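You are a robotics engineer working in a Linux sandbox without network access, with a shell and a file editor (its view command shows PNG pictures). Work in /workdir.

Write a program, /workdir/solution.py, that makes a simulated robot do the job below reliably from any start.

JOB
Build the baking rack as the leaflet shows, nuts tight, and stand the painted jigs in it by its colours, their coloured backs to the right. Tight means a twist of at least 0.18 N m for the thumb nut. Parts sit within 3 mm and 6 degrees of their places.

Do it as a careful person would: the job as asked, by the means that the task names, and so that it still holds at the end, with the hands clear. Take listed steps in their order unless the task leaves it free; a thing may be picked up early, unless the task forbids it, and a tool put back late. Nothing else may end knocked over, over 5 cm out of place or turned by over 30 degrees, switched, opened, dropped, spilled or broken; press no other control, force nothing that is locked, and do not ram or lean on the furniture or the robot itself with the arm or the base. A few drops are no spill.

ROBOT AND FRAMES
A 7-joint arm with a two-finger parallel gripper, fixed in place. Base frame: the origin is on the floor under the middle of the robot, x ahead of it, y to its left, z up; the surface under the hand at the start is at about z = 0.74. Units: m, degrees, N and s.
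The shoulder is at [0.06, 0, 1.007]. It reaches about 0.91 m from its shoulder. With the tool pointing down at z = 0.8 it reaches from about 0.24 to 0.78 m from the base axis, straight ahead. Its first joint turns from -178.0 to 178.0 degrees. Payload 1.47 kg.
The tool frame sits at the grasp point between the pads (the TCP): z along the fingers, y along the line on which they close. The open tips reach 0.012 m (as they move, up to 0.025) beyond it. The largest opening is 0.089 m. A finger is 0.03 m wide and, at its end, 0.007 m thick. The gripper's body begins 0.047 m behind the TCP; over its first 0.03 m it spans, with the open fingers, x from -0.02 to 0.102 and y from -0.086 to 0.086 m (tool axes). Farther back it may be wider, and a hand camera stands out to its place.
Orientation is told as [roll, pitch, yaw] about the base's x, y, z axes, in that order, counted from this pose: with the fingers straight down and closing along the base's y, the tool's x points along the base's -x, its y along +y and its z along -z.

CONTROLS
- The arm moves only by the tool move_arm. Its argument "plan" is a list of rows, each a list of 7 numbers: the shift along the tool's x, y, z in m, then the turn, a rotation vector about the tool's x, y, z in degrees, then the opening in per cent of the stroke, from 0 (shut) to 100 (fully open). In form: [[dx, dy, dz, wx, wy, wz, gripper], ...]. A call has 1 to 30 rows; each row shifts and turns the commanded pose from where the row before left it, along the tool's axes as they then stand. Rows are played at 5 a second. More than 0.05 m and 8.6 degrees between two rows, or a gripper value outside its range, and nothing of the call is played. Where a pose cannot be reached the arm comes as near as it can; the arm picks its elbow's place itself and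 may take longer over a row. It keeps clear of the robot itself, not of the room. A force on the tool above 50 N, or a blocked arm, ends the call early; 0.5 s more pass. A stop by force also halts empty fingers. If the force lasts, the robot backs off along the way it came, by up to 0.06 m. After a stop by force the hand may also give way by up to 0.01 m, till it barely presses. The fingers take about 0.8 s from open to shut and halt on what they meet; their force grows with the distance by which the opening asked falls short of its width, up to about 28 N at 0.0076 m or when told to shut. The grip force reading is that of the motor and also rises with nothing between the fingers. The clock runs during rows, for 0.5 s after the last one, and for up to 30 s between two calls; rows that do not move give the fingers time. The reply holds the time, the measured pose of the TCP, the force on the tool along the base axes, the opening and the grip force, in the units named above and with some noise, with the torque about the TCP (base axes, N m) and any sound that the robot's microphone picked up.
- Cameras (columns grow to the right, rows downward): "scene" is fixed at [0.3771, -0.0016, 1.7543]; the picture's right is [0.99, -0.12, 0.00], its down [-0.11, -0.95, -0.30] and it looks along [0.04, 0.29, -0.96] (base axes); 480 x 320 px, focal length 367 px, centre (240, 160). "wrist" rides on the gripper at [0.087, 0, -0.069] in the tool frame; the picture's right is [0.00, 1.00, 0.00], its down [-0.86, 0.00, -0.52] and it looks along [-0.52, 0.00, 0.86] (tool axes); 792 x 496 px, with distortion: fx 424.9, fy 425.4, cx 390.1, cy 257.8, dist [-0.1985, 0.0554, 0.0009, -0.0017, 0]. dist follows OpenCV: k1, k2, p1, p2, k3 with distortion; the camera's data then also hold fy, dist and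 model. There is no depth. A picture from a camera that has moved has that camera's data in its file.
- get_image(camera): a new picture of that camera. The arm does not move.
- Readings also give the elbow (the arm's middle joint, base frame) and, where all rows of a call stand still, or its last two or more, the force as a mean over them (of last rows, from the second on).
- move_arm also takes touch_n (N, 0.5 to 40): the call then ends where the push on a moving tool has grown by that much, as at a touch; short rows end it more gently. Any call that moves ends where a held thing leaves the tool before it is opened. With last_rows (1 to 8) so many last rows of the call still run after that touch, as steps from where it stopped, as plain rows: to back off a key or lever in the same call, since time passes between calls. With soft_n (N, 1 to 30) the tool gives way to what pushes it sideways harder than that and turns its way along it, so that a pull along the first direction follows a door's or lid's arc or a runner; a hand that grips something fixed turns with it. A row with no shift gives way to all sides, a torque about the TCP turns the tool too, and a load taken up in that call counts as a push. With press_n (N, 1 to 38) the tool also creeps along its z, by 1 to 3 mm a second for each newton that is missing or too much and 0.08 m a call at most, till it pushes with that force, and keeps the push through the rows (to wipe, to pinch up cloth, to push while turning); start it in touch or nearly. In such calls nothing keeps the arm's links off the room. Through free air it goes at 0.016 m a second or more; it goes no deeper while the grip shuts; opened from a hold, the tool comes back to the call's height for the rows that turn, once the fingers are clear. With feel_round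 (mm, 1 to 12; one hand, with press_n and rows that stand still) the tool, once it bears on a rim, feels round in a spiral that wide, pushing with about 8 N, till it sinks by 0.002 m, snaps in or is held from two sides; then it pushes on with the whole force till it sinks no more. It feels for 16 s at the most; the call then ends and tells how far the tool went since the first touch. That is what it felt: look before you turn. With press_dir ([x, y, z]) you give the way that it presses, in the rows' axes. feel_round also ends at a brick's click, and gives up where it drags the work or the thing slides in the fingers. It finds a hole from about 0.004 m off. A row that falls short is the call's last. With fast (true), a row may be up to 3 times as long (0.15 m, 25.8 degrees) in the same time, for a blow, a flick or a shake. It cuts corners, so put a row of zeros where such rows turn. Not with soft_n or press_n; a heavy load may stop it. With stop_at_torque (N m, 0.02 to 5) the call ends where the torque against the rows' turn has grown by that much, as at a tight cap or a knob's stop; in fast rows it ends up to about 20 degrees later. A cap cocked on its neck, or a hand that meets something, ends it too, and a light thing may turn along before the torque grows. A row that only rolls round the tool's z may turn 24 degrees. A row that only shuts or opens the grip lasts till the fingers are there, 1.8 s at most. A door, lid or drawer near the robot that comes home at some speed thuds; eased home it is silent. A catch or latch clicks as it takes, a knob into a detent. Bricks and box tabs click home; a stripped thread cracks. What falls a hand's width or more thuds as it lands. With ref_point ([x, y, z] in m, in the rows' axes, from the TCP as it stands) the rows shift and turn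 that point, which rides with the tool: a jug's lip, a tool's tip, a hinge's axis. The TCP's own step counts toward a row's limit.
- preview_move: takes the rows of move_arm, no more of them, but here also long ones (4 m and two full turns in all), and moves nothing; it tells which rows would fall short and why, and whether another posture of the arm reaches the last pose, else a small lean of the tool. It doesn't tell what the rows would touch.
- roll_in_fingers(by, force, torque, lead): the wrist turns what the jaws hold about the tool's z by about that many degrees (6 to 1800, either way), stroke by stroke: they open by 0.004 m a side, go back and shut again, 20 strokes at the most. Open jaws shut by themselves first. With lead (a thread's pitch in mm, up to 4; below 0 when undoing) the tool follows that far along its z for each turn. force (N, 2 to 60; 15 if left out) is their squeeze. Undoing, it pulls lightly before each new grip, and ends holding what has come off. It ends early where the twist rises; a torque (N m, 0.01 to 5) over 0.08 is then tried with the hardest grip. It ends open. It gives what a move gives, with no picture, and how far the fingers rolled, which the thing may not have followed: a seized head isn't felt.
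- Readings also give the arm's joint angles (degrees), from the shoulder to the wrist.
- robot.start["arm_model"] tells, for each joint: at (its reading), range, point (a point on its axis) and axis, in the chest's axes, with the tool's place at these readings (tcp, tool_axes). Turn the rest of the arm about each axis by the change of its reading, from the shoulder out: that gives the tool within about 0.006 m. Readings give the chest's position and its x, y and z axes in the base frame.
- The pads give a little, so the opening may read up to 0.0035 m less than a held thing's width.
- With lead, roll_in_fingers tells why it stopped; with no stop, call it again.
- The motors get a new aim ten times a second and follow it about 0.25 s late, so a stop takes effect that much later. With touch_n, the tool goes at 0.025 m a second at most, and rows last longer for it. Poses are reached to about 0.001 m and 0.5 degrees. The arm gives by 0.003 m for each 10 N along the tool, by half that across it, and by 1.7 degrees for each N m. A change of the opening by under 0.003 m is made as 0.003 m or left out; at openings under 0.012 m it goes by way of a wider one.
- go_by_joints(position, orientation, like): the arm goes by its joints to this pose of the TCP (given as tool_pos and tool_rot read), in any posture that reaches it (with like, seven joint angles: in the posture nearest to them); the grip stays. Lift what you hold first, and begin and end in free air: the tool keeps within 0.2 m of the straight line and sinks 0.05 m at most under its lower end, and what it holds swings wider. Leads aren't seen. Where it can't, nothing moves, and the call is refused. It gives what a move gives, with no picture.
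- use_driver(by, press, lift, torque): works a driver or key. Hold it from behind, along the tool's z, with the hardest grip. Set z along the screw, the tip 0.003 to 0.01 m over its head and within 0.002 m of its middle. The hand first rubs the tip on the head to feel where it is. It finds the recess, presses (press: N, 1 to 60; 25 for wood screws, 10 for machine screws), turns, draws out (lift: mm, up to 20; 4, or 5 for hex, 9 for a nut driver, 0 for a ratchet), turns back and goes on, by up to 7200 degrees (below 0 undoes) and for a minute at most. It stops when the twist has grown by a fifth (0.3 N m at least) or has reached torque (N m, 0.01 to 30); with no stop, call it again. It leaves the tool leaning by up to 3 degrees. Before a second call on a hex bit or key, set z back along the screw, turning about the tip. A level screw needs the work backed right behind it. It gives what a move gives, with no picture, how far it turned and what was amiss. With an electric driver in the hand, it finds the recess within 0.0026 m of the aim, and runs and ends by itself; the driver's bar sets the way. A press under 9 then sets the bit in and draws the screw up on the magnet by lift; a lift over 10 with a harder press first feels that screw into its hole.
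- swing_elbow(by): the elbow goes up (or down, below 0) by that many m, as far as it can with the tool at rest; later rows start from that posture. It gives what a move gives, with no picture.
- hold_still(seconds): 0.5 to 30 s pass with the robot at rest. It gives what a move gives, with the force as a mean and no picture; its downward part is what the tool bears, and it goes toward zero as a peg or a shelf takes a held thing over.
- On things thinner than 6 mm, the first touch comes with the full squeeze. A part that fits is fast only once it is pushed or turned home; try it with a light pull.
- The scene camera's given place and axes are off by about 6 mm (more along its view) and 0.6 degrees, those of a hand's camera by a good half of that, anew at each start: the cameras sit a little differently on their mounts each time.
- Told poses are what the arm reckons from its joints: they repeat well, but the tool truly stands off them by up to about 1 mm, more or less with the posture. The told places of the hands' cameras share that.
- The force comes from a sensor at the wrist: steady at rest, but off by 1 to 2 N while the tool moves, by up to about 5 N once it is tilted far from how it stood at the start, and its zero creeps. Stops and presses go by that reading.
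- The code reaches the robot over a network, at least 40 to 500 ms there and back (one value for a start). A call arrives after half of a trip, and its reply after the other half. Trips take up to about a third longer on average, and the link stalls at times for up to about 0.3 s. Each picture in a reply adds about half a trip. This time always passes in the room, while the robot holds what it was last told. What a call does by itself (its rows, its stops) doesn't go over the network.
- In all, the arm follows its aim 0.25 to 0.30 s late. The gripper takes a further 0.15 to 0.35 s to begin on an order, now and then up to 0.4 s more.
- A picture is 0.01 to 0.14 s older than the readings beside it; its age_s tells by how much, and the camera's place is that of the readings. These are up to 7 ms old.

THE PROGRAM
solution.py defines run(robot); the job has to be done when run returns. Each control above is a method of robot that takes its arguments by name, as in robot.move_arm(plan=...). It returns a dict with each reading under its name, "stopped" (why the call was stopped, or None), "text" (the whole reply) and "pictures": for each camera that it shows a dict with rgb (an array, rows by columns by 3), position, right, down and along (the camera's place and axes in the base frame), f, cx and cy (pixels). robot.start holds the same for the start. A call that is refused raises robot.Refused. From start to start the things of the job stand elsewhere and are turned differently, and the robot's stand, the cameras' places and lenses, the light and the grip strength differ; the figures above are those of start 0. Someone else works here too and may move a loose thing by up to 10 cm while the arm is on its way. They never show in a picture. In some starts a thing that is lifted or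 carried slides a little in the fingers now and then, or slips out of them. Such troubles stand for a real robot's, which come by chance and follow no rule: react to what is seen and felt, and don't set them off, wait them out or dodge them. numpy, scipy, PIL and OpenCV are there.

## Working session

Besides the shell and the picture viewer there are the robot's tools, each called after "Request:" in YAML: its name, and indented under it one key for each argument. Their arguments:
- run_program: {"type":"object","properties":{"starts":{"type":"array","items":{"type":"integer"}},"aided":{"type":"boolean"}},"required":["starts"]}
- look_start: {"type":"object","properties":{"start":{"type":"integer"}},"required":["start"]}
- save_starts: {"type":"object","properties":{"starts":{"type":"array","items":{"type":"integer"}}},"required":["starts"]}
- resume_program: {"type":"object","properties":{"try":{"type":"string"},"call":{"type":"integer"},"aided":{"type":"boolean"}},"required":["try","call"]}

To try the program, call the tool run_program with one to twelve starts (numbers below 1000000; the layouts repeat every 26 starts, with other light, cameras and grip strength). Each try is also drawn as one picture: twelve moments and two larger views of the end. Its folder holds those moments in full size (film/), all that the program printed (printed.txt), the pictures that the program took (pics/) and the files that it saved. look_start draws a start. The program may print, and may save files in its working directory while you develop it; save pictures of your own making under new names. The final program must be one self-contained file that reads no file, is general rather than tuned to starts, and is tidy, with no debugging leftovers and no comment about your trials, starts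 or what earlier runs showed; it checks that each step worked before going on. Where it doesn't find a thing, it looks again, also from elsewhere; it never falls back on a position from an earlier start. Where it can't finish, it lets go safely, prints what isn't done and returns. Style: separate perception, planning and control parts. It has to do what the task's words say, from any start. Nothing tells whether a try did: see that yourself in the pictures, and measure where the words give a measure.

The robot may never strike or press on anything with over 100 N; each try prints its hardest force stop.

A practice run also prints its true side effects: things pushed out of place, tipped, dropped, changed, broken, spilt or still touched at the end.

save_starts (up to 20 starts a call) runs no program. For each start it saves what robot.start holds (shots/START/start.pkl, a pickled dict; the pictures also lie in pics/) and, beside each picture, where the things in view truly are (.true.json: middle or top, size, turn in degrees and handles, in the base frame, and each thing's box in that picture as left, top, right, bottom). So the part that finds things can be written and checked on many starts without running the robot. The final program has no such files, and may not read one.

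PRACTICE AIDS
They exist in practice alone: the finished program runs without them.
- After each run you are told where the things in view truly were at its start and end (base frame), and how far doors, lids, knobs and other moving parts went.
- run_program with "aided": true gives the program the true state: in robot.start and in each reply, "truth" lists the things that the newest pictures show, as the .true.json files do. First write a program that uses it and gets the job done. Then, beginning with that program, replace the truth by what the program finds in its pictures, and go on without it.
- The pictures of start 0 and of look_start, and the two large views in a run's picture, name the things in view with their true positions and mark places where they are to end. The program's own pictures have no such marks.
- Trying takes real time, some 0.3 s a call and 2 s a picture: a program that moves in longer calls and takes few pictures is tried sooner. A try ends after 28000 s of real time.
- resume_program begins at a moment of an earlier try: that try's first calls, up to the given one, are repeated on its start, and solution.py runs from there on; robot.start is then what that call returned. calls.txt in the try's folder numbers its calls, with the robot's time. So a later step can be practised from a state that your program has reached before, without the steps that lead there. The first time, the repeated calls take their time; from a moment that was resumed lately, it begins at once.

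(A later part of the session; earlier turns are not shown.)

```bash
cd /workdir; ls -la net*.pkl; cat train.py | tail -60; cat offsee.py; ls data | sed -E 's/_[0-9]+\.npz//; s/^[0-9]+$/orig/' | sort | uniq -c | head -20
```

```text
-rw-r--r-- 1 agent agent 193565 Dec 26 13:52 net0.pkl
-rw-r--r-- 1 agent agent 193565 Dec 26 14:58 net1.pkl
-rw-r--r-- 1 agent agent 193565 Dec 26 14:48 net1a.pkl
-rw-r--r-- 1 agent agent 193565 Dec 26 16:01 net2.pkl
-rw-r--r-- 1 agent agent 308169 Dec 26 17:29 net2w.pkl
-rw-r--r-- 1 agent agent 308169 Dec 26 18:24 net3.pkl
        K[f'b{k}']=b;b=res(relu(up(mm(b,P[f'u{k}'])+P[f'u{k}b'])+a[k]),f'e{k}')
    K['b0']=b;h=fl(d2s(mm(b,P['u0'])+P['u0b']));a0=fl(a[0])
    if sel is not None: h=h[sel];a0=a0[sel]
    h=relu(h+a0@P['s0']);K.update(a=a,h=h,a0=a0);return h@P['o']+P['ob'],K
def backward(P,K,g,sel):
    G={};a=K['a'];G['o']=K['h'].T@g;G['ob']=csum(g);g=(g@P['o'].T)*(K['h']>0);G['s0']=K['a0'].T@g;G['s0b']=0*P['s0b']
    full=np.zeros((a[0].size//W_[0],HEAD),f4);full[sel]=g;g0=g@P['s0'].T;g=s2d(full.reshape(*a[0].shape[:3],HEAD))
    G['u0']=fl(K['b0']).T@fl(g);G['u0b']=csum(g);g=mm(g,P['u0'].T);skip={}
    def res(g,n):
        g=g*(K['o'+n]>0);gx,G[n]=convb(g,P[n],K['r'+n]);G[n+'b']=csum(g);g+=gx;g*=K['h'+n]>0;return g
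    for k in(1,2,3):
        skip[k]=g=res(g,f'e{k}');g=down(g);G[f'u{k}']=fl(K[f'b{k}']).T@fl(g);G[f'u{k}b']=csum(g);g=mm(g,P[f'u{k}'].T)
    for k in(4,3,2,1):
        g=res(g+skip[k] if k<4 else g,f'c{k}');G[f'd{k}']=fl(K[f's{k}']).T@fl(g);G[f'd{k}b']=csum(g);g=np.ascontiguousarray(d2s(mm(g,P[f'd{k}'].T)))
    fl(g)[sel]+=g0;g*=a[0]>0;G['c0']=convb(g,P['c0'],K['rc0'],False)[1];G['c0b']=csum(g);return G
def predict(P,rgb):
    x=prep(np.pad(rgb,((0,0),(4,4),(0,0)),'edge'))[None];z=forward(P,x)[0].reshape(496,800,NC)[:,4:-4];z=np.exp(z-z.max(2,keepdims=True));return z/z.sum(2,keepdims=True)
SETS=np.zeros((256,NC),f4);SETS[np.arange(NC),np.arange(NC)]=1;SETS[22,:4]=1
CW=np.ones(256,f4);CW[[8,9,10,11,12,13,14,15,17,18,19,20]]=3;CW[16]=5;CW[255]=0
FOCUS={0:.3,1:.5,2:.5,3:.5,4:1,5:.7,6:1.3,7:.3,8:1,9:1.3,10:1.5,11:.5,12:1.5,13:.6,14:1.5,16:1,17:.5,18:1,19:.4,20:.4,21:.7,22:.9}
class Data:
    def __init__(s,files):
        s.f=files;s.r=np.random.default_rng();s.pool=[s.load() for _ in range(60)]
    def read(s):
        if s.r.random()<.003: s.f=glob.glob('data/*.npz')
        try: d=np.load(s.f[s.r.integers(len(s.f))]);return d['rgb'],d['lab']
        except Exception: return s.read()
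    def load(s):
        rgb,lab=s.read();sub=lab[::3,::3];n=np.bincount(sub.ravel(),minlength=256)
        w=np.zeros(256)
        for k,v in FOCUS.items(): w[k]=v/(n[k]+40)
        p=np.cumsum(w[sub].ravel());i=np.searchsorted(p,s.r.random(200)*p[-1]);return rgb,lab,np.c_[i%sub.shape[1],i//sub.shape[1]]*3
    def crop(s,S):
        r=s.r;rgb,lab,pts=s.pool[r.integers(len(s.pool))];c=pts[r.integers(200)]+r.uniform(-.35,.35,2)*S
        if r.random()<.3:
            A=np.diag([r.choice([-1,1]),1.]) if r.random()<.6 else np.array([[0,r.choice([-1,1])],[r.choice([-1,1]),0.]]);c=np.floor(c)+.5
        else:
            a=r.uniform(0,6.283);sc=np.exp(r.uniform(-.5,.45));A=sc*np.array([[np.cos(a),-np.sin(a)],[np.sin(a),np.cos(a)]])@np.diag([r.choice([-1,1])*np.exp(r.normal()*.06),1])
        Mx=np.c_[A,c-A@[(S-1)/2,(S-1)/2]];x=cv2.warpAffine(rgb,Mx,(S,S),flags=cv2.INTER_CUBIC|16,borderMode=cv2.BORDER_REPLICATE).astype(f4);y=cv2.warpAffine(lab,Mx,(S,S),flags=cv2.INTER_NEAREST|16,borderValue=255)
        if r.random()<.35: x=cv2.GaussianBlur(x,(0,0),r.uniform(.4,1.2))
        m=x.mean(2,keepdims=True);x=np.maximum(m+(x-m)*f4(r.uniform(.87,1.15)),0)
        x=((x/128)**f4(np.exp(r.normal()*.09)))*(128*np.exp(r.normal()*.2+r.normal(size=3)*[.04,.02,.05])).astype(f4)
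        if r.random()<.5: x+=r.standard_normal((S,S,3 if r.random()<.5 else 1),f4)*f4(r.uniform(0,4))
        edge=cv2.morphologyEx(y,cv2.MORPH_GRADIENT,np.ones((5,5)))>0
        return prep(x.clip(0,255)),y,CW[y]*np.where(edge,f4(3),f4(1))
    def batch(s,B,S):
        if s.r.random()<.4: s.pool[s.r.integers(len(s.pool))]=s.load()
        return [np.array(v) for v in zip(*[s.crop(S) for _ in range(B)])]
if __name__=='__main__':
    out,minutes,lr0=sys.argv[1],float(sys.argv[2]),float(sys.argv[3]);P=pickle.load(open(sys.argv[4],'rb')) if len(sys.argv)>4 else init()
    print(sum(v.size for v in P.values()));D=Data(sorted(glob.glob('data/*.npz')));m={k:0*v for k,v in P.items()};v2={k:0*v for k,v in P.items()};t0=time.time();it=0;acc=[];last=t0
    while (f:=(time.time()-t0)/60/minutes)<1:
        x,y,w=D.batch(6,128);y=y.ravel();w=w.ravel();pr=np.minimum(1,w*.1);sel=np.where(D.r.random(len(w),f4)<pr)[0];ws=(w[sel]/pr[sel]);ws/=ws.sum()
        z,K=forward(P,x,sel);p=np.exp(z-z.max(1,keepdims=True));p/=p.sum(1,keepdims=True);q=p*SETS[y[sel]]+f4(1e-12)*SETS[y[sel]];sq=q.sum(1,keepdims=True)
        G=backward(P,K,(p-q/sq)*ws[:,None],sel);it+=1;acc.append(-(np.log(sq[:,0])*ws).sum())
        gn=np.sqrt(sum((g*g).sum() for g in G.values()));cl=min(1,1.5/gn);lr=lr0*min(1,it/200)*(min(1,(1-f)/.6)*.99+.01)
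        for k in P:
            g=G[k]*cl;m[k]+=.1*(g-m[k]);v2[k]+=.01*(g*g-v2[k]);P[k]-=(lr*(m[k]/(np.sqrt(v2[k]/(1-.99**it))+1e-7)+.02*P[k])).astype(f4)
        if time.time()-last>300: last=time.time();print(it,round(f,2),np.mean(acc).round(4),round(gn,2),flush=True);acc=[];pickle.dump(P,open(out,'wb'))
    pickle.dump(P,open(out,'wb'));print('done',it,np.mean(acc))
from offplan import *
import ds
def getviews(i,idx):
    L=ds.load(i);s=pickle.load(open(f'/workdir/shots/{i}/start.pkl','rb'));cam=WristCamera(s)
    return cam,s,[View(cam,L[k][1]) for k in idx]
def errs(t,u):
    T,U=t.pose,u.pose
    if t.shape in(LONG_SPACER,SHORT_SPACER): a=min(angle_between(T[:3,2],s*U[:3,2]) for s in(1,-1))
    elif t.shape is NUT: a=angle_between(T[:3,2],U[:3,2])
    elif t.shape in (JIG,STAND): a=turn_between(T,U)
    else: a=min(turn_between(T,U),turn_between(T@pose(rot(Z,180)),U))
    return distance(t.centre,u.centre)*1e3,a
def compare(things,th):
    out=[];used=set()
    for t in things:
        u=min([u for u in th if u.shape is t.shape],key=lambda u:distance(u.centre,t.centre));d,a=errs(t,u)
        if d<10: used.add(u)
        if d>1.3 or a>(8 if t.shape in SMALL_PARTS else .6) or t.colour!=u.colour or t.quality<.4: out.append(f'{t.name}{"!"+u.colour if t.colour!=u.colour else ""} {d:.1f}/{a:.1f} q{t.quality:.2f}')
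    return out+['MISS '+u.name for u in th if u not in used and u.shape is not LEAFLET]
if __name__=='__main__':
  for i in map(int,sys.argv[1:]):
    t0=time.time();cam,s,V=getviews(i,range(10));th,kin=load(i);t1=time.time()
    calibrate(cam,V[:3],[],(30,20,12,6,3))
    p=s['pictures']['scene'];a=np.array(p['position']);d=np.array(p['along']);aim=a+d*(.74-a[2])/d[2]
    sc=Scene(cam,kin.shoulder);assert sc.find_stand(V,aim,.25);sc.find_furniture(V);t2=time.time();sc.update(V);t3=time.time()
    he=ds.BA[i][0];c2=offset_between(cam.correction,np.eye(4))
    print(i,'t %.1f %.1f %.1f'%(t1-t0,t2-t1,t3-t2),'z%.1f'%(sc.table*1e3),((c2-he)*([1e3]*3+[57.3]*3)).round(1),len(sc.all(LEAFLET)),'; '.join(compare(sc.things,th)),flush=True)
     34 j18_26
    140 j18_27
    140 j18_29
    139 j18_30
     94 j18_40
    139 j18_41
    482 orig
```

```bash
cd /workdir; cp net3.pkl net3a.pkl; echo net3a.pkl > NET; cat build.py | head -30; python build.py dev.py tpose.py oracle.py; python -c "import solution"; rm -f joints.txt trace.txt; cp sol.py sol_b20.py
cat > bg1.sh <<'EOF'
cd /workdir
for i in 10 5 12 15 22 9 14 16 21 7 8 11 1 2 3 4 6 13 17 18 25 20 19 23 0; do timeout 1500 nice -n 15 python offplan.py $i; done > off4.log 2>&1
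EOF
cat > bg2.sh <<'EOF'
cd /workdir
while pgrep -f "train.py net3" >/dev/null; do sleep 10; done
for r in 18_26 18_27 18_29 18_30 18_40 18_41; do nice -n 15 python -c "import lab2;lab2.go('$r')"; done > lab18.log 2>&1
EOF
setsid nohup bash bg1.sh >/dev/null 2>&1 &
setsid nohup bash bg2.sh >/dev/null 2>&1 &
```

```text
import glob,pickle,base64,numpy as np,sys,os,textwrap
ORDER=['c0','d1','c1','d2','c2','d3','c3','d4','c4','u3','e3','u2','e2','u1','e1','u0','s0','o']
def weights(path):
    P=pickle.load(open(path,'rb'));b=b''
    for k in ORDER:
        w=P[k];s=(np.abs(w).max(0)/127).clip(1e-4).astype('<f2');q=np.clip(np.round(w/s.astype('f4')),-127,127).astype('i1');b+=q.tobytes()+s.tobytes()+P[k+'b'].astype('<f2').tobytes()
    t=base64.b85encode(b).decode()
    return '# '+'='*86+'\n# The weights of the pixel labeller: per layer, 8-bit steps, then 16-bit scales and biases\n# '+'='*86+'\n\nLABELLER_WEIGHTS = """\n'+'\n'.join(t[i:i+100] for i in range(0,len(t),100))+'\n"""\n'
def source():
    net=open('/workdir/NET').read().strip()
    return '\n\n\n'.join(open(f).read().strip('\n') for f in sorted(glob.glob('/workdir/src/*.py')))+'\n\n\n'+weights('/workdir/'+net)
if __name__=='__main__':
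    s=source();open('/workdir/sol.py','w').write(s)
    if len(sys.argv)>1: open('/workdir/solution.py','w').write(s+('' if sys.argv[1]=='final' else ''.join('\n'+open('/workdir/'+f).read() for f in sys.argv[1:])))
```

Request:
run_program:
  starts: [54,58,59,60,63,64,67,72,74,76]
  aided: true

```text
start 54: the program ran to its end; ended at 2428 s after 853 calls; force stops 0; side effects: none; picture: runs/020_start54/film.png
truly, at the start (base frame, m): baking stand middle [0.517, 0.271, 0.779], turned -43.0 degrees; slotted bar middle [0.4, 0.172, 0.754], turned -42.0 degrees; short spacer middle [0.689, 0.217, 0.747], turned 138.0 degrees; short spacer middle [0.629, 0.158, 0.764], turned 24.0 degrees; slotted bar middle [0.433, 0.221, 0.754], turned -44.0 degrees; long spacer middle [0.776, 0.17, 0.765], turned -14.0 degrees; long spacer middle [0.792, 0.13, 0.765], turned -83.0 degrees; blue bait fish jig middle [0.372, 0.415, 0.784], turned -45.0 degrees; bronze bait fish jig middle [0.275, 0.381, 0.784], turned -45.0 degrees; pink bait fish jig middle [0.449, 0.428, 0.745], turned -3.0 degrees; bronze bait fish jig middle [0.308, 0.413, 0.784], turned -45.0 degrees; blue bait fish jig middle [0.223, 0.279, 0.745], turned 22.0 degrees; bronze bait fish jig middle [0.428, 0.502, 0.745], turned 11.0 degrees; green bait fish jig middle [0.339, 0.382, 0.784], turned -45.0 degrees; pink bait fish jig middle [0.185, 0.324, 0.745], turned 179.0 degrees; green bait fish jig middle [0.322, 0.473, 0.745], turned 152.0 degrees
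truly, at the end (base frame, m): baking stand middle [0.516, 0.27, 0.779], turned -43.0 degrees; slotted bar middle [0.54, 0.296, 0.794], turned -43.0 degrees; short spacer middle [0.413, 0.316, 0.76], turned -20.0 degrees; short spacer middle [0.569, 0.171, 0.76], turned -73.0 degrees; slotted bar middle [0.491, 0.243, 0.768], turned -43.0 degrees; long spacer middle [0.618, 0.224, 0.773], turned -50.0 degrees; long spacer middle [0.462, 0.369, 0.773], turned -23.0 degrees; blue bait fish jig middle [0.587, 0.252, 0.822], turned -44.0 degrees; bronze bait fish jig middle [0.538, 0.199, 0.796], turned -45.0 degrees; pink bait fish jig middle [0.536, 0.302, 0.822], turned -44.0 degrees; bronze bait fish jig middle [0.508, 0.325, 0.822], turned -44.0 degrees; blue bait fish jig middle [0.482, 0.35, 0.822], turned -44.0 degrees; bronze bait fish jig middle [0.433, 0.298, 0.796], turned -44.0 degrees; green bait fish jig middle [0.511, 0.223, 0.796], turned -45.0 degrees; pink bait fish jig middle [0.484, 0.248, 0.796], turned -43.0 degrees; green bait fish jig middle [0.46, 0.274, 0.796], turned -44.0 degrees
cpu 281 pics 200 undone 0

start 58: the program ran to its end; ended at 2789 s after 1217 calls; force stops 0; side effects: none; picture: runs/020_start58/film.png
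truly, at the start (base frame, m): baking stand middle [0.592, 0.316, 0.779], turned 137.0 degrees; slotted bar middle [0.443, 0.154, 0.754], turned -63.0 degrees; short spacer middle [0.769, 0.233, 0.752], turned -20.0 degrees; short spacer middle [0.523, 0.238, 0.752], turned -124.0 degrees; slotted bar middle [0.505, 0.195, 0.754], turned -45.0 degrees; long spacer middle [0.722, 0.095, 0.777], turned 139.0 degrees; long spacer middle [0.663, 0.171, 0.765], turned -33.0 degrees; blue bait fish jig middle [0.442, 0.415, 0.785], turned -45.0 degrees; bronze bait fish jig middle [0.346, 0.381, 0.784], turned -45.0 degrees; pink bait fish jig middle [0.548, 0.459, 0.754], turned 13.0 degrees; bronze bait fish jig middle [0.379, 0.413, 0.784], turned -45.0 degrees; blue bait fish jig middle [0.345, 0.317, 0.785], turned -45.0 degrees; bronze bait fish jig middle [0.515, 0.576, 0.745], turned -63.0 degrees; green bait fish jig middle [0.41, 0.382, 0.785], turned -45.0 degrees; pink bait fish jig middle [0.274, 0.365, 0.745], turned 160.0 degrees; green bait fish jig middle [0.411, 0.446, 0.784], turned -45.0 degrees
truly, at the end (base frame, m): baking stand middle [0.592, 0.316, 0.779], turned 137.0 degrees; slotted bar middle [0.617, 0.342, 0.768], turned -44.0 degrees; short spacer middle [0.54, 0.415, 0.76], turned -6.0 degrees; short spacer middle [0.693, 0.269, 0.76], turned 165.0 degrees; slotted bar middle [0.567, 0.289, 0.794], turned -43.0 degrees; long spacer middle [0.49, 0.362, 0.773], turned 144.0 degrees; long spacer middle [0.645, 0.217, 0.773], turned -76.0 degrees; blue bait fish jig middle [0.626, 0.235, 0.822], turned 137.0 degrees; bronze bait fish jig middle [0.546, 0.308, 0.822], turned 137.0 degrees; pink bait fish jig middle [0.572, 0.283, 0.822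], turned 136.0 degrees; bronze bait fish jig middle [0.599, 0.259, 0.822], turned 138.0 degrees; blue bait fish jig middle [0.522, 0.335, 0.822], turned 136.0 degrees; bronze bait fish jig middle [0.675, 0.287, 0.796], turned 136.0 degrees; green bait fish jig middle [0.65, 0.313, 0.796], turned 136.0 degrees; pink bait fish jig middle [0.622, 0.336, 0.796], turned 137.0 degrees; green bait fish jig middle [0.597, 0.363, 0.796], turned 136.0 degrees
cpu 439 pics 379 undone 1

start 59: the program ran to its end; ended at 797 s after 375 calls; force stops 0; side effects: none; picture: runs/020_start59/film.png
truly, at the start (base frame, m): baking stand middle [0.626, 0.392, 0.779], turned -45.0 degrees; slotted bar middle [0.443, 0.25, 0.754], turned -47.0 degrees; short spacer middle [0.696, 0.445, 0.752], turned 165.0 degrees; short spacer middle [0.862, 0.22, 0.752], turned 113.0 degrees; slotted bar middle [0.492, 0.301, 0.754], turned -37.0 degrees; long spacer middle [0.643, 0.1, 0.765], turned 31.0 degrees; long spacer middle [0.793, 0.252, 0.777], turned 42.0 degrees; blue bait fish jig middle [0.478, 0.521, 0.784], turned -45.0 degrees; bronze bait fish jig middle [0.333, 0.522, 0.745], turned 89.0 degrees; pink bait fish jig middle [0.51, 0.553, 0.784], turned -45.0 degrees; bronze bait fish jig middle [0.414, 0.519, 0.784], turned -45.0 degrees; blue bait fish jig middle [0.331, 0.352, 0.745], turned -43.0 degrees; bronze bait fish jig middle [0.491, 0.651, 0.745], turned -37.0 degrees; green bait fish jig middle [0.445, 0.488, 0.784], turned -45.0 degrees; pink bait fish jig middle [0.307, 0.443, 0.745], turned 1.0 degrees; green bait fish jig middle [0.403, 0.553, 0.745], turned -25.0 degrees
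truly, at the end (base frame, m): baking stand middle [0.601, 0.369, 0.779], turned -56.0 degrees; slotted bar middle [0.454, 0.259, 0.749], turned -46.0 degrees; short spacer middle [0.512, 0.436, 0.76], turned 164.0 degrees; slotted bar middle [0.57, 0.348, 0.768], turned -56.0 degrees; long spacer middle [0.571, 0.476, 0.773], turned 109.0 degrees; long spacer middle [0.691, 0.302, 0.773], turned -1.0 degrees; blue bait fish jig middle [0.478, 0.521, 0.785], turned -45.0 degrees; bronze bait fish jig middle [0.333, 0.522, 0.745], turned 89.0 degrees; pink bait fish jig middle [0.51, 0.553, 0.785], turned -45.0 degrees; bronze bait fish jig middle [0.414, 0.519, 0.785], turned -45.0 degrees; blue bait fish jig middle [0.331, 0.352, 0.745], turned -43.0 degrees; bronze bait fish jig middle [0.491, 0.651, 0.745], turned -37.0 degrees; green bait fish jig middle [0.445, 0.488, 0.785], turned -45.0 degrees; green bait fish jig middle [0.403, 0.553, 0.745], turned -25.0 degrees; bronze bait fish jig middle [0.561, 0.193, 0.745], turned 31.0 degrees; thumb nut middle [0.595, 0.139, 0.747], turned -120.0 degrees
cpu 198 pics 127 undone 15

start 60: the program ran to its end; ended at 2193 s after 720 calls; force stops 0; side effects: bake jig low1 is still touched; picture: runs/020_start60/film.png
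truly, at the start (base frame, m): baking stand middle [0.661, 0.286, 0.779], turned -45.0 degrees; slotted bar middle [0.552, 0.159, 0.754], turned -46.0 degrees; short spacer middle [0.532, 0.092, 0.752], turned -48.0 degrees; short spacer middle [0.911, 0.19, 0.752], turned 82.0 degrees; slotted bar middle [0.593, 0.194, 0.754], turned -42.0 degrees; long spacer middle [0.772, 0.308, 0.765], turned -70.0 degrees; long spacer middle [0.874, 0.061, 0.765], turned -34.0 degrees; blue bait fish jig middle [0.513, 0.415, 0.784], turned -45.0 degrees; bronze bait fish jig middle [0.417, 0.381, 0.784], turned -45.0 degrees; pink bait fish jig middle [0.587, 0.448, 0.745], turned 37.0 degrees; bronze bait fish jig middle [0.43, 0.445, 0.745], turned -59.0 degrees; blue bait fish jig middle [0.367, 0.27, 0.745], turned -133.0 degrees; bronze bait fish jig middle [0.483, 0.529, 0.745], turned 127.0 degrees; green bait fish jig middle [0.48, 0.382, 0.784], turned -45.0 degrees; pink bait fish jig middle [0.347, 0.398, 0.745], turned 71.0 degrees; green bait fish jig middle [0.482, 0.446, 0.784], turned -45.0 degrees
truly, at the end (base frame, m): baking stand middle [0.631, 0.273, 0.779], turned -54.0 degrees; slotted bar middle [0.659, 0.294, 0.794], turned -54.0 degrees; short spacer middle [0.539, 0.338, 0.76], turned 43.0 degrees; slotted bar middle [0.601, 0.252, 0.768], turned -54.0 degrees; long spacer middle [0.597, 0.38, 0.773], turned -93.0 degrees; long spacer middle [0.723, 0.21, 0.773], turned -24.0 degrees; blue bait fish jig middle [0.699, 0.243, 0.822], turned -54.0 degrees; bronze bait fish jig middle [0.633, 0.329, 0.822], turned -54.0 degrees; pink bait fish jig middle [0.459, 0.339, 0.785], turned 134.0 degrees; bronze bait fish jig middle [0.43, 0.443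, 0.745], turned -59.0 degrees; blue bait fish jig middle [0.427, 0.37, 0.785], turned 135.0 degrees; bronze bait fish jig middle [0.483, 0.529, 0.745], turned 127.0 degrees; green bait fish jig middle [0.393, 0.34, 0.823], turned 130.0 degrees; green bait fish jig middle [0.493, 0.436, 0.785], turned 134.0 degrees; bronze bait fish jig middle [0.677, 0.272, 0.822], turned -54.0 degrees; thumb nut middle [0.665, 0.167, 0.789], turned 133.0 degrees
otation.Rotation.from_matrix
ValueError: Non-positive determinant (left-handed or null coordinate frame) in rotation matrix 0: [[  478653.62012157 -1781147.57923602  -401571.18481554]
 [-1781147.57923602  6627938.37893169  1494311.36349388]
 [ -401571.18481554  1494311.36349388   336902.11396124]].

cpu 345 pics 178 undone 7

start 63: the program ran to its end; ended at 3308 s after 1382 calls; force stops 0; side effects: none; picture: runs/020_start63/film.png
truly, at the start (base frame, m): baking stand middle [0.571, 0.399, 0.779], turned -43.0 degrees; slotted bar middle [0.424, 0.276, 0.754], turned -41.0 degrees; short spacer middle [0.753, 0.129, 0.752], turned 87.0 degrees; short spacer middle [0.544, 0.182, 0.752], turned 59.0 degrees; slotted bar middle [0.47, 0.301, 0.754], turned -45.0 degrees; long spacer middle [0.588, 0.038, 0.765], turned -110.0 degrees; long spacer middle [0.47, 0.163, 0.765], turned -130.0 degrees; blue bait fish jig middle [0.407, 0.521, 0.784], turned -45.0 degrees; bronze bait fish jig middle [0.288, 0.518, 0.745], turned 127.0 degrees; pink bait fish jig middle [0.472, 0.574, 0.745], turned 52.0 degrees; bronze bait fish jig middle [0.343, 0.519, 0.784], turned -45.0 degrees; blue bait fish jig middle [0.256, 0.377, 0.745], turned 58.0 degrees; bronze bait fish jig middle [0.358,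 0.604, 0.745], turned 135.0 degrees; green bait fish jig middle [0.374, 0.488, 0.784], turned -45.0 degrees; pink bait fish jig middle [0.225, 0.41, 0.745], turned -114.0 degrees; green bait fish jig middle [0.332, 0.561, 0.745], turned -65.0 degrees
truly, at the end (base frame, m): baking stand middle [0.559, 0.391, 0.779], turned -44.0 degrees; slotted bar middle [0.584, 0.418, 0.794], turned -44.0 degrees; short spacer middle [0.61, 0.292, 0.76], turned -153.0 degrees; short spacer middle [0.458, 0.44, 0.76], turned 32.0 degrees; slotted bar middle [0.533, 0.366, 0.768], turned -44.0 degrees; long spacer middle [0.66, 0.344, 0.773], turned -137.0 degrees; blue bait fish jig middle [0.527, 0.473, 0.822], turned -44.0 degrees; bronze bait fish jig middle [0.475, 0.421, 0.799], turned -44.0 degrees; pink bait fish jig middle [0.578, 0.423, 0.822], turned -44.0 degrees; bronze bait fish jig middle [0.553, 0.448, 0.822], turned -44.0 degrees; blue bait fish jig middle [0.631, 0.374, 0.822], turned -44.0 degrees; bronze bait fish jig middle [0.578, 0.319, 0.796], turned -45.0 degrees; green bait fish jig middle [0.502, 0.397, 0.796], turned -44.0 degrees; pink bait fish jig middle [0.528, 0.372, 0.796], turned -44.0 degrees; green bait fish jig middle [0.554, 0.346, 0.796], turned -45.0 degrees; bronze bait fish jig middle [0.604, 0.398, 0.822], turned -43.0 degrees
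solution.py:3724: RuntimeWarning: invalid value encountered in arccos
  def tilt(T): return round(np.degrees(np.arccos(-T[2,2]*.9999)))
                                                         ~~~~^^^^^^^^^^^^^
  File "solution.py", line 3724, in tilt
    def tilt(T): return round(np.degrees(np.arccos(-T[2,2]*.9999)))
                        ~~~~~^^^^^^^^^^^^^^^^^^^^^^^^^^^^^^^^^^^^^^
ValueError: cannot convert float NaN to integer

cpu 448 pics 336 undone 1

start 64: the program ran to its end; ended at 1038 s after 537 calls; force stops 0; side effects: none; picture: runs/020_start64/film.png
truly, at the start (base frame, m): baking stand middle [0.547, 0.309, 0.779], turned -45.0 degrees; slotted bar middle [0.391, 0.153, 0.754], turned -40.0 degrees; short spacer middle [0.579, 0.418, 0.752], turned 50.0 degrees; short spacer middle [0.792, 0.196, 0.747], turned -46.0 degrees; slotted bar middle [0.463, 0.25, 0.754], turned -49.0 degrees; long spacer middle [0.723, 0.272, 0.765], turned 34.0 degrees; long spacer middle [0.482, 0.161, 0.765], turned -5.0 degrees; blue bait fish jig middle [0.452, 0.426, 0.745], turned -29.0 degrees; bronze bait fish jig middle [0.311, 0.416, 0.784], turned -45.0 degrees; pink bait fish jig middle [0.498, 0.491, 0.745], turned -116.0 degrees; bronze bait fish jig middle [0.303, 0.478, 0.746], turned 104.0 degrees; blue bait fish jig middle [0.262, 0.306, 0.745], turned -179.0 degrees; bronze bait fish jig middle [0.491, 0.554, 0.746], turned -6.0 degrees; green bait fish jig middle [0.374, 0.418, 0.784], turned -45.0 degrees; pink bait fish jig middle [0.233, 0.407, 0.745], turned 11.0 degrees; green bait fish jig middle [0.347, 0.506, 0.745], turned -67.0 degrees
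truly, at the end (base frame, m): baking stand middle [0.547, 0.309, 0.779], turned -45.0 degrees; slotted bar middle [0.391, 0.153, 0.754], turned -40.0 degrees; short spacer middle [0.446, 0.359, 0.76], turned 112.0 degrees; short spacer middle [0.367, 0.269, 0.747], turned -150.0 degrees; slotted bar middle [0.517, 0.048, 0.754], turned -75.0 degrees; long spacer middle [0.647, 0.259, 0.773], turned 94.0 degrees; long spacer middle [0.498, 0.409, 0.773], turned 43.0 degrees; blue bait fish jig middle [0.45, 0.471, 0.784], turned 137.0 degrees; bronze bait fish jig middle [0.311, 0.416, 0.785], turned -45.0 degrees; pink bait fish jig middle [0.503, 0.498, 0.745], turned -94.0 degrees; bronze bait fish jig middle [0.303, 0.478, 0.746], turned 104.0 degrees; blue bait fish jig middle [0.262, 0.306, 0.745], turned -179.0 degrees; bronze bait fish jig middle [0.491, 0.554, 0.746], turned -6.0 degrees; green bait fish jig middle [0.374, 0.418, 0.785], turned -45.0 degrees; pink bait fish jig middle [0.233, 0.407, 0.745], turned 11.0 degrees; green bait fish jig middle [0.347, 0.506, 0.745], turned -67.0 degrees
cpu 264 pics 152 undone 17

start 67: the program ran to its end; ended at 2652 s after 932 calls; force stops 0; side effects: none; picture: runs/020_start67/film.png
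truly, at the start (base frame, m): baking stand middle [0.476, 0.329, 0.779], turned -44.0 degrees; slotted bar middle [0.309, 0.192, 0.754], turned -46.0 degrees; short spacer middle [0.394, 0.066, 0.752], turned -151.0 degrees; short spacer middle [0.516, -0.006, 0.752], turned 135.0 degrees; slotted bar middle [0.407, 0.233, 0.754], turned -51.0 degrees; long spacer middle [0.445, 0.013, 0.765], turned 59.0 degrees; long spacer middle [0.461, 0.083, 0.765], turned 102.0 degrees; blue bait fish jig middle [0.336, 0.45, 0.784], turned -45.0 degrees; bronze bait fish jig middle [0.209, 0.436, 0.745], turned -55.0 degrees; pink bait fish jig middle [0.377, 0.534, 0.745], turned 58.0 degrees; blue bait fish jig middle [0.289, 0.324, 0.745], turned -31.0 degrees; bronze bait fish jig middle [0.338, 0.514, 0.784], turned -45.0 degrees; green bait fish jig middle [0.304, 0.418, 0.784], turned -45.0 degrees; pink bait fish jig middle [0.157, 0.305, 0.745], turned 95.0 degrees; green bait fish jig middle [0.273, 0.507, 0.745], turned -53.0 degrees; bronze bait fish jig middle [0.271, 0.385, 0.784], turned -45.0 degrees
truly, at the end (base frame, m): baking stand middle [0.476, 0.329, 0.779], turned -44.0 degrees; slotted bar middle [0.501, 0.356, 0.794], turned -44.0 degrees; slotted bar middle [0.452, 0.304, 0.768], turned -44.0 degrees; long spacer middle [0.577, 0.283, 0.773], turned 172.0 degrees; long spacer middle [0.424, 0.429, 0.773], turned 168.0 degrees; blue bait fish jig middle [0.443, 0.411, 0.822], turned -44.0 degrees; bronze bait fish jig middle [0.498, 0.259, 0.796], turned -43.0 degrees; pink bait fish jig middle [0.446, 0.309, 0.796], turned -43.0 degrees; bronze bait fish jig middle [0.394, 0.359, 0.796], turned -45.0 degrees; blue bait fish jig middle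 [0.547, 0.311, 0.822], turned -44.0 degrees; bronze bait fish jig middle [0.521, 0.336, 0.822], turned -44.0 degrees; green bait fish jig middle [0.421, 0.335, 0.796], turned -44.0 degrees; pink bait fish jig middle [0.495, 0.361, 0.822], turned -44.0 degrees; green bait fish jig middle [0.472, 0.284, 0.796], turned -44.0 degrees; bronze bait fish jig middle [0.469, 0.386, 0.822], turned -44.0 degrees; thumb nut middle [0.578, 0.282, 0.815], turned -61.0 degrees
cpu 447 pics 235 undone 0

start 72: the program ran to its end; ended at 3602 s after 1417 calls; force stops 0; side effects: bake jig high2 on the floor; bake jig high3 is still touched; picture: runs/020_start72/film.png
truly, at the start (base frame, m): baking stand middle [0.618, 0.325, 0.779], turned -41.0 degrees; slotted bar middle [0.448, 0.218, 0.754], turned -44.0 degrees; short spacer middle [0.614, 0.008, 0.752], turned -30.0 degrees; short spacer middle [0.849, 0.123, 0.752], turned 140.0 degrees; slotted bar middle [0.537, 0.262, 0.754], turned -48.0 degrees; long spacer middle [0.696, 0.385, 0.765], turned 66.0 degrees; long spacer middle [0.845, 0.213, 0.765], turned 121.0 degrees; blue bait fish jig middle [0.478, 0.45, 0.784], turned -45.0 degrees; bronze bait fish jig middle [0.381, 0.416, 0.784], turned -45.0 degrees; pink bait fish jig middle [0.528, 0.528, 0.745], turned -108.0 degrees; bronze bait fish jig middle [0.407, 0.462, 0.775], turned 58.0 degrees; blue bait fish jig middle [0.38, 0.353, 0.784], turned -45.0 degrees; bronze bait fish jig middle [0.559, 0.633, 0.745], turned 133.0 degrees; green bait fish jig middle [0.445, 0.418, 0.784], turned -45.0 degrees; pink bait fish jig middle [0.29, 0.4, 0.745], turned -78.0 degrees; green bait fish jig middle [0.396, 0.503, 0.745], turned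 143.0 degrees
truly, at the end (base frame, m): baking stand middle [0.593, 0.313, 0.779], turned -42.0 degrees; slotted bar middle [0.616, 0.34, 0.794], turned -42.0 degrees; short spacer middle [0.491, 0.357, 0.76], turned 26.0 degrees; short spacer middle [0.649, 0.216, 0.76], turned 141.0 degrees; slotted bar middle [0.569, 0.285, 0.768], turned -42.0 degrees; long spacer middle [0.539, 0.411, 0.773], turned 145.0 degrees; long spacer middle [0.696, 0.27, 0.773], turned 176.0 degrees; blue bait fish jig middle [0.664, 0.297, 0.822], turned -42.0 degrees; bronze bait fish jig middle [0.584, 0.369, 0.822], turned -44.0 degrees; bronze bait fish jig middle [0.351, 0.377, 0.922], turned -44.0 degrees; blue bait fish jig middle [0.557, 0.393, 0.822], turned -43.0 degrees; bronze bait fish jig middle [0.456, 0.405, 0.784], turned 136.0 degrees; green bait fish jig middle [0.381, 0.351, 0.784], turned -47.0 degrees; pink bait fish jig middle [0.394, 0.405, 0.784], turned 135.0 degrees; green bait fish jig middle [0.488, 0.438, 0.784], turned 137.0 degrees; bronze bait fish jig middle [0.637, 0.321, 0.822], turned -41.0 degrees
TIME
cpu 741 pics 351 undone 6

start 74: the program ran to its end; ended at 1031 s after 538 calls; force stops 0; side effects: none; picture: runs/020_start74/film.png
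truly, at the start (base frame, m): baking stand middle [0.277, 0.52, 0.779], turned -3.0 degrees; slotted bar middle [0.31, 0.279, 0.754], turned -10.0 degrees; short spacer middle [0.605, 0.547, 0.752], turned 171.0 degrees; short spacer middle [0.48, 0.544, 0.764], turned -137.0 degrees; slotted bar middle [0.251, 0.418, 0.754], turned -2.0 degrees; long spacer middle [0.519, 0.439, 0.777], turned 55.0 degrees; long spacer middle [0.338, 0.339, 0.765], turned -175.0 degrees; blue bait fish jig middle [0.126, 0.506, 0.745], turned -10.0 degrees; bronze bait fish jig middle [0.005, 0.441, 0.775], turned 108.0 degrees; pink bait fish jig middle [0.068, 0.559, 0.775], turned 69.0 degrees; bronze bait fish jig middle [-0.009, 0.446, 0.745], turned -157.0 degrees; blue bait fish jig middle [0.132, 0.341, 0.745], turned -20.0 degrees; bronze bait fish jig middle [0.026, 0.629, 0.745], turned -95.0 degrees; green bait fish jig middle [0.07, 0.46, 0.784], turned 0.0 degrees; pink bait fish jig middle [0.011, 0.309, 0.745], turned 159.0 degrees; green bait fish jig middle [0.011, 0.532, 0.775], turned 50.0 degrees
truly, at the end (base frame, m): baking stand middle [0.277, 0.52, 0.779], turned -3.0 degrees; slotted bar middle [0.284, 0.295, 0.754], turned -10.0 degrees; short spacer middle [0.414, 0.528, 0.747], turned -154.0 degrees; slotted bar middle [0.251, 0.418, 0.754], turned -2.0 degrees; long spacer middle [0.384, 0.55, 0.773], turned 174.0 degrees; long spacer middle [0.172, 0.562, 0.773], turned -161.0 degrees; blue bait fish jig middle [0.266, 0.364, 0.745], turned -120.0 degrees; bronze bait fish jig middle [0.005, 0.441, 0.775], turned 108.0 degrees; pink bait fish jig middle [0.068, 0.559, 0.775], turned 69.0 degrees; bronze bait fish jig middle [-0.009, 0.446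, 0.745], turned -157.0 degrees; blue bait fish jig middle [0.132, 0.341, 0.745], turned -20.0 degrees; bronze bait fish jig middle [0.026, 0.629, 0.745], turned -95.0 degrees; green bait fish jig middle [0.07, 0.46, 0.785], turned 0.0 degrees; pink bait fish jig middle [0.011, 0.309, 0.745], turned 159.0 degrees; green bait fish jig middle [0.011, 0.532, 0.775], turned 50.0 degrees; bronze bait fish jig middle [0.07, 0.414, 0.785], turned 0.0 degrees
cpu 267 pics 177 undone 17

start 76: the program ran to its end; ended at 3602 s after 1203 calls; force stops 0; side effects: none; picture: runs/020_start76/film.png
truly, at the start (base frame, m): baking stand middle [0.597, 0.42, 0.779], turned -45.0 degrees; slotted bar middle [0.443, 0.269, 0.754], turned -37.0 degrees; short spacer middle [0.45, 0.443, 0.752], turned -10.0 degrees; short spacer middle [0.537, 0.146, 0.752], turned -2.0 degrees; slotted bar middle [0.496, 0.329, 0.754], turned -46.0 degrees; long spacer middle [0.6, 0.54, 0.765], turned 16.0 degrees; long spacer middle [0.712, 0.134, 0.765], turned -49.0 degrees; blue bait fish jig middle [0.442, 0.556, 0.784], turned -45.0 degrees; bronze bait fish jig middle [0.346, 0.522, 0.784], turned -45.0 degrees; pink bait fish jig middle [0.503, 0.612, 0.745], turned -137.0 degrees; bronze bait fish jig middle [0.379, 0.555, 0.784], turned -45.0 degrees; blue bait fish jig middle [0.331, 0.418, 0.745], turned 51.0 degrees; bronze bait fish jig middle [0.449, 0.706, 0.745], turned 30.0 degrees; green bait fish jig middle [0.41, 0.524, 0.784], turned -45.0 degrees; pink bait fish jig middle [0.261, 0.455, 0.745], turned -134.0 degrees; green bait fish jig middle [0.382, 0.645, 0.745], turned 80.0 degrees
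truly, at the end (base frame, m): baking stand middle [0.572, 0.395, 0.779], turned -51.0 degrees; slotted bar middle [0.6, 0.417, 0.794], turned -51.0 degrees; short spacer middle [0.477, 0.455, 0.76], turned -13.0 degrees; slotted bar middle [0.544, 0.372, 0.768], turned -51.0 degrees; long spacer middle [0.533, 0.5, 0.773], turned 8.0 degrees; long spacer middle [0.667, 0.337, 0.773], turned -57.0 degrees; blue bait fish jig middle [0.55, 0.479, 0.822], turned -51.0 degrees; bronze bait fish jig middle [0.492, 0.433, 0.796], turned -51.0 degrees; pink bait fish jig middle [0.389, 0.544, 0.785], turned 136.0 degrees; bronze bait fish jig middle [0.618, 0.395, 0.822], turned -51.0 degrees; blue bait fish jig middle [0.641, 0.368, 0.822], turned -51.0 degrees; bronze bait fish jig middle [0.356, 0.448, 0.785], turned 134.0 degrees; green bait fish jig middle [0.346, 0.522, 0.785], turned -46.0 degrees; pink bait fish jig middle [0.595, 0.423, 0.822], turned -51.0 degrees; green bait fish jig middle [0.324, 0.479, 0.785], turned 135.0 degrees; bronze bait fish jig middle [0.572, 0.451, 0.822], turned -52.0 degrees
TIME
cpu 804 pics 328 undone 10
```

```bash
cd /workdir; cat off4.log | cut -c1-600; cat lab18.log; tail -1 train3.log; cat tv.py
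```

```text
done 14892 0.6580884
"""tv.py RUN [t0 t1] : compact trace"""
import sys,re
from rv import rundir
t0,t1=(float(x) for x in (sys.argv[2:4] or (0,1e9)))
for l in open(rundir(sys.argv[1])+'/trace.txt'):
    w=l.split()
    if not w or not w[0].isdigit(): print(l.rstrip());continue
    if not t0<=float(w[0])<=t1: continue
    if w[2]=='see' and re.search(r'stand q[-0-9.]+$',l.strip()) and '-a' not in sys.argv: continue
    print(w[0],re.sub(r'stand q[-0-9.]+ ','',' '.join(w[2:])).replace(', ',',').replace('-0.0','0').replace('.0,',',').replace('.0]',']')[:230])cat: off4.log: No such file or directory
cat: lab18.log: No such file or directory
```

```bash
cd /workdir; for s in 59 64 74; do echo == $s; grep -E "PLAN|!!|PRINT|SEARCH|result" runs/020_start$s/trace.txt | cut -c1-170 | tail -32; done
```

```text
== 59
 256  95   result [106.0, -36.0, 20.0] q1.00 misfit 0.00
 256 101 PLAN 3 rear left spacer :: long spacer@[217.7, 19.1, 36.8] up1.00 q1.00 F15>15/0.3 ((17, -1), 15) pad[6.0, 8.0] open9
 310 106   result [106.0, 36.0, 33.0] q1.00 misfit 0.00
 310 115 PLAN 2 rear left spacer :: long spacer@[219.0, -194.0, 25.2] up1.00 q1.00 F15>15/0.0 ((17, -1), 15) pad[0.0, 12.0] open9
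 368 120   result [-106.0, 36.0, 33.0] q1.00 misfit 0.00
 368 123 PLAN 1 front left spacer :: short spacer@[289.1, 45.4, 12.2] up1.00 q1.00 F30>30/2.7 ((6.0, -1), 30) pad[-11.6, 3.3] open9
 421 127   result [-106.0, -36.0, 20.0] q1.00 misfit 0.00
 421 127 PLAN 2 rear bar :: bar@[-29.4, -159.4, -0.7] up1.00 q0.79 F1>1/0.0 ((0, -1), 0) pad[0.0, 12.0] open9
 468 132   result [1.2, -35.0, 20.2] q0.59 misfit 3.25
 468 132 PLAN 2 rear bar :: bar@[1.2, -35.0, 20.2] up1.00 q0.59 F1>1/0.2 ((0, -1), 0) pad[0.0, 12.0] open9
 522 137   result [-0.0, -36.0, 14.0] q0.09 misfit 0.00
 522 137 PLAN 1 rear bar :: bar@[0.0, -36.0, 14.0] up1.00 q0.09 pull42/0.0
 526 138   !! approach Stale 
 533 140 PLAN 1 rear bar :: bar@[0.0, -36.0, 14.0] up1.00 q0.09 pull42/0.0
 537 141   !! approach Stale 
 543 143 PLAN 1 rear bar :: bar@[0.0, -36.0, 14.0] up1.00 q0.09 pull43/0.0
 579 147 PLAN 1 rear bar :: bar@[9.2, -197.7, 0.0] up1.00 q1.00 F1>1/0.1 ((0, -1), 0) pad[0.0, 12.0] open9
 601 148   !! transfer Trouble the bar slipped out of the fingers
 601 148 PRINT the bar slipped out of the fingers
 659 162 SEARCH lost 1
 659 162 PLAN 1 rear bar :: None
 659 162 PRINT no move was found for: rear bar
 704 174 SEARCH lost 1
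 704 174 PLAN 1 rear bar :: None
 704 174 PRINT no move was found for: rear bar
 752 186 SEARCH lost 1
 752 186 PLAN 1 rear bar :: None
 752 186 PRINT no move was found for: rear bar
 797 197 SEARCH lost 1
 797 197 PLAN 1 rear bar :: None
 797 197 PRINT no move was found for: rear bar
 797 197 PRINT Not done: rear bar, rear left nut, rear right nut, front left nut, front right nut, rear jig 1 (blue), rear jig 2 (bronze), rear jig 3 (pink), rear jig 4 (
== 64
 126  77 PLAN 4 rear left spacer :: blue jig@[-139.0, 52.1, 6.4] up-0.02 q1.00 drag43/12.9
 158  86 PLAN 4 rear left spacer :: blue jig@[-143.1, 16.8, 6.3] up0.00 q1.00 drag92/14.0
 195  95 PLAN 4 rear left spacer :: blue jig@[-140.6, -46.0, 6.3] up0.00 q1.00 drag38/14.7
 228 104 PLAN 4 rear left spacer :: blue jig@[-144.1, -69.3, 6.3] up0.00 q1.00 drag92/15.5
 263 108 PLAN 4 rear left spacer :: short spacer@[-54.4, 98.3, 12.1] up1.00 q1.00 F15>15/0.1 ((6.0, -1), 15) pad[0.0, 12.0] open9
 308 113   result [-106.0, -36.0, 20.0] q1.00 misfit 0.00
 308 113 PLAN 3 rear left spacer :: long spacer@[58.9, -150.3, 25.1] up1.00 q1.00 F1>1/-0.2 ((17, -1), 0) pad[0.0, 12.0] open9
 351 118   result [-106.0, 36.0, 33.0] q1.00 misfit 0.00
 351 121 PLAN 2 rear right spacer :: long spacer@[150.3, 97.7, 25.1] up1.00 q1.00 F15>15/0.0 ((17, -1), 15) pad[0.0, 12.0] open9
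 396 125   result [106.0, 36.0, 33.0] q1.00 misfit 0.00
 396 128 PLAN 1 front right spacer :: short spacer@[252.6, 93.6, 7.7] up0.03 q1.00 T17>15/6.4 ((6.0, -1), 105) pad[-10.5, 4.3] open9
 442 137 PLAN 1 front right spacer :: short spacer@[-35.1, -163.4, 8.1] up0.00 q1.00 T15>15/8.7 ((6.0, -1), 75) pad[9.0, 5.5] open9
 490 146 PLAN 1 front right spacer :: short spacer@[-97.9, -156.3, 8.1] up0.00 q1.00 T1>1/9.2 ((6.0, -1), -90) pad[0.0, 6.2] open9
 534 154 PLAN 1 front right spacer :: short spacer@[-34.6, -162.7, 7.9] up0.00 q1.00 T1>1/11.4 ((6.0, -1), -90) pad[0.0, 6.2] open9
 579 162 PLAN 1 front right spacer :: short spacer@[-98.4, -155.6, 7.9] up0.00 q1.00 T1>1/13.2 ((6.0, -1), -90) pad[0.0, 6.2] open9
 624 171 PLAN 1 front right spacer :: short spacer@[-34.9, -162.6, 7.6] up-0.00 q1.00 T1>1/15.4 ((6.0, -1), -90) pad[0.0, 6.2] open9
 668 179 PLAN 1 front right spacer :: short spacer@[-98.7, -155.4, 7.6] up-0.00 q1.00 T1>1/17.2 ((6.0, -1), -90) pad[0.0, 6.2] open9
 713 187 PLAN 1 front right spacer :: short spacer@[-34.9, -163.0, 7.7] up0.00 q1.00 T1>1/19.4 ((6.0, -1), -90) pad[0.0, 6.2] open9
 757 196 PLAN 1 front right spacer :: nut@[179.5, -32.9, 19.5] up1.00 q1.00 T1>1/1.5 ((2.7, -1), 0) pad[0.0, 8.0] open9
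 802 205 PLAN 1 front right spacer :: nut@[-33.7, -162.1, 7.7] up1.00 q0.65 T1>1/3.4 ((2.7, -1), 0) pad[0.0, 8.0] open9
 847 214 PLAN 1 front right spacer :: bar@[-16.7, -101.1, -0.6] up1.00 q0.94 T1>1/1.8 ((0, -1), 0) pad[0.0, 12.0] open9
 927 229 SEARCH lost 0
 927 233 PLAN 1 front right spacer :: blue jig@[-133.2, -82.1, 6.3] up0.00 q1.00 H45>44/7.0 (('edges', 1), -45) pad[-11.6, 3.3] open9
 987 242 PLAN 1 front right spacer :: None
 987 242 PRINT no move was found for: front right spacer
1000 248 PLAN 1 front right spacer :: None
1000 248 PRINT no move was found for: front right spacer
1013 254 PLAN 1 front right spacer :: None
1013 254 PRINT no move was found for: front right spacer
1025 261 PLAN 1 front right spacer :: None
1025 261 PRINT no move was found for: front right spacer
1038 264 PRINT Not done: front right spacer, rear bar, front bar, rear left nut, rear right nut, front left nut, front right nut, rear jig 1 (blue), rear jig 2 (bronze), 
== 74
 597 175 PLAN 2 front left spacer :: short spacer@[325.1, 47.2, 11.8] up1.00 q1.00 F15>15/-0.0 ((6.0, -1), 15) pad[0.0, 8.0] open9
 643 180   result [-106.0, -36.0, 20.0] q1.00 misfit 0.00
 643 180 PLAN 1 front right spacer :: short spacer@[138.3, -22.3, 6.8] up1.00 q1.00 F30>30/1.4 ((6.0, -1), -30) pad[6.0, 8.0] open9
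 659 182   !! grip Trouble the fingers met something beside the short spacer
 659 182 PRINT the fingers met something beside the short spacer
 671 185 PLAN 1 front right spacer :: short spacer@[135.3, -21.5, 6.8] up1.00 q1.00 F15>15/2.3 ((6.0, -1), 15) pad[-9.0, 5.5] open9
 687 187   !! grip Trouble the fingers met something beside the short spacer
 687 187 PRINT the fingers met something beside the short spacer
 699 190 PLAN 1 front right spacer :: short spacer@[135.4, 11.6, 6.8] up1.00 q1.00 F30>30/2.2 ((6.0, -1), -30) pad[9.0, 5.5] open9
 714 192   !! grip Trouble the fingers met something beside the short spacer
 714 192 PRINT the fingers met something beside the short spacer
 726 195 PLAN 1 front right spacer :: short spacer@[135.4, 11.6, 6.8] up1.00 q1.00 F30>30/3.1 ((6.0, -1), 30) pad[-9.0, 5.5] open9
 741 197   !! grip Trouble the fingers met something beside the short spacer
 741 197 PRINT the fingers met something beside the short spacer
 753 200 PLAN 1 front right spacer :: short spacer@[133.3, 12.5, 6.8] up1.00 q1.00 F30>30/3.0 ((6.0, -1), -30) pad[11.6, 3.3] open9
 772 201   !! grip Trouble the fingers missed the short spacer
 772 201 PRINT the fingers missed the short spacer
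 826 218 SEARCH lost 1
 826 219 PLAN 1 front right spacer :: nut@[144.5, -103.3, 11.5] up0.50 q1.00 T15>45/4.4 ((2.7, -1), 45) pad[-10.5, 4.3] open9
 919 235 SEARCH lost 1
 919 235 PLAN 1 front right spacer :: None
 919 235 PRINT no move was found for: front right spacer
 958 245 SEARCH lost 1
 958 245 PLAN 1 front right spacer :: None
 958 245 PRINT no move was found for: front right spacer
 994 255 SEARCH lost 1
 994 255 PLAN 1 front right spacer :: None
 994 255 PRINT no move was found for: front right spacer
1031 266 SEARCH lost 1
1031 266 PLAN 1 front right spacer :: None
1031 266 PRINT no move was found for: front right spacer
1031 266 PRINT Not done: front right spacer, rear bar, front bar, rear left nut, rear right nut, front left nut, front right nut, rear jig 1 (blue), rear jig 2 (bronze), 
```

```bash
cd /workdir; which setsid nohup; for s in 54 58 59 60 63 64 67 72 74 76; do d=runs/020_start$s; echo $s $(stat -c %y $d/trace.txt | cut -c12-19) $(stat -c %y $d/film.png | cut -c12-19) $(tail -1 $d/trace.txt); done; ls -la --time-style=full-iso runs/020_start76/pics | awk '{print $7,$9}' | sed -n '5p;100p;300p;600p'; cat mem.log 2>/dev/null | tail -62 | cut -c1-100 | awk 'NR%4==0'; ls *.log
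```

```text
/bin/nohup
54 19:54:38 00:00:00 2427 281 END
58 20:06:15 00:00:00 2789 439 END
59 18:58:30 00:00:00 797 198 END
60 19:49:00 00:00:00 2193 345 END
63 20:21:14 00:00:00 3307 448 END
64 19:06:54 00:00:00 1038 264 END
67 19:59:51 00:00:00 2652 447 END
72 20:29:43 00:00:00 3602 741 END
74 19:06:43 00:00:00 1031 267 END
76 20:24:28 00:00:00 3601 804 END
00:00:00.000000000 000_scene.png
00:00:00.000000000 1060_wrist.json
00:00:00.000000000 180_wrist.json
00:00:00.000000000 853_wrist.json
18:35 2048 1936 4 3 185 4 3 167 4 3 215 4 3 223 4 3 202 4 3 190 4 3 202 4 3 187 4 3 158 4 3 191
18:43 2331 1653 4 3 238 4 3 191 4 3 250 4 3 188 4 3 194 4 3 198 4 3 258 4 3 231 4 3 241 4 3 237
18:51 2138 1846 4 3 251 4 3 191 4 3 257 4 3 259 4 3 207 4 3 224 4 3 261 4 3 177 4 3 198 4 3 244
18:59 1981 2003 4 3 251 4 3 191 4 3 259 4 3 207 4 3 199 4 3 261 4 3 247 4 3 199 4 3 244
19:07 1561 2423 4 3 196 4 3 197 4 3 259 4 3 207 4 3 201 4 3 261 4 3 199
19:15 1556 2428 4 3 244 4 3 201 4 3 259 4 3 207 4 3 208 4 3 261 4 3 199
19:23 1572 2412 4 3 196 4 3 246 4 3 266 4 3 195 4 3 206 4 3 266 4 3 214
19:31 1626 2358 4 3 196 4 3 257 4 3 259 4 3 209 4 3 241 4 3 272 4 3 205
19:39 1689 2294 4 3 266 4 3 208 4 3 217 4 3 226 4 3 206 4 3 272 4 3 286
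19:47 1983 2001 4 3 292 4 3 270 4 3 278 4 3 280 4 3 275 4 3 291 4 3 291
19:55 1427 2557 4 3 277 4 3 275 4 3 235 4 3 297 4 3 236
20:03 1256 2728 4 3 229 4 3 292 4 3 290 4 3 293
20:11 1004 2980 4 3 279 4 3 246 4 3 302
20:19 1059 2925 4 3 232 4 3 327 4 3 305
20:27 604 3380 4 3 314
mem.log
off1.log
off2.log
off3.log
train0.log
train1.log
train2.log
train3.logwhich: no setsid in (/usr/local/sbin:/usr/local/bin:/usr/sbin:/usr/bin:/sbin:/bin)
```

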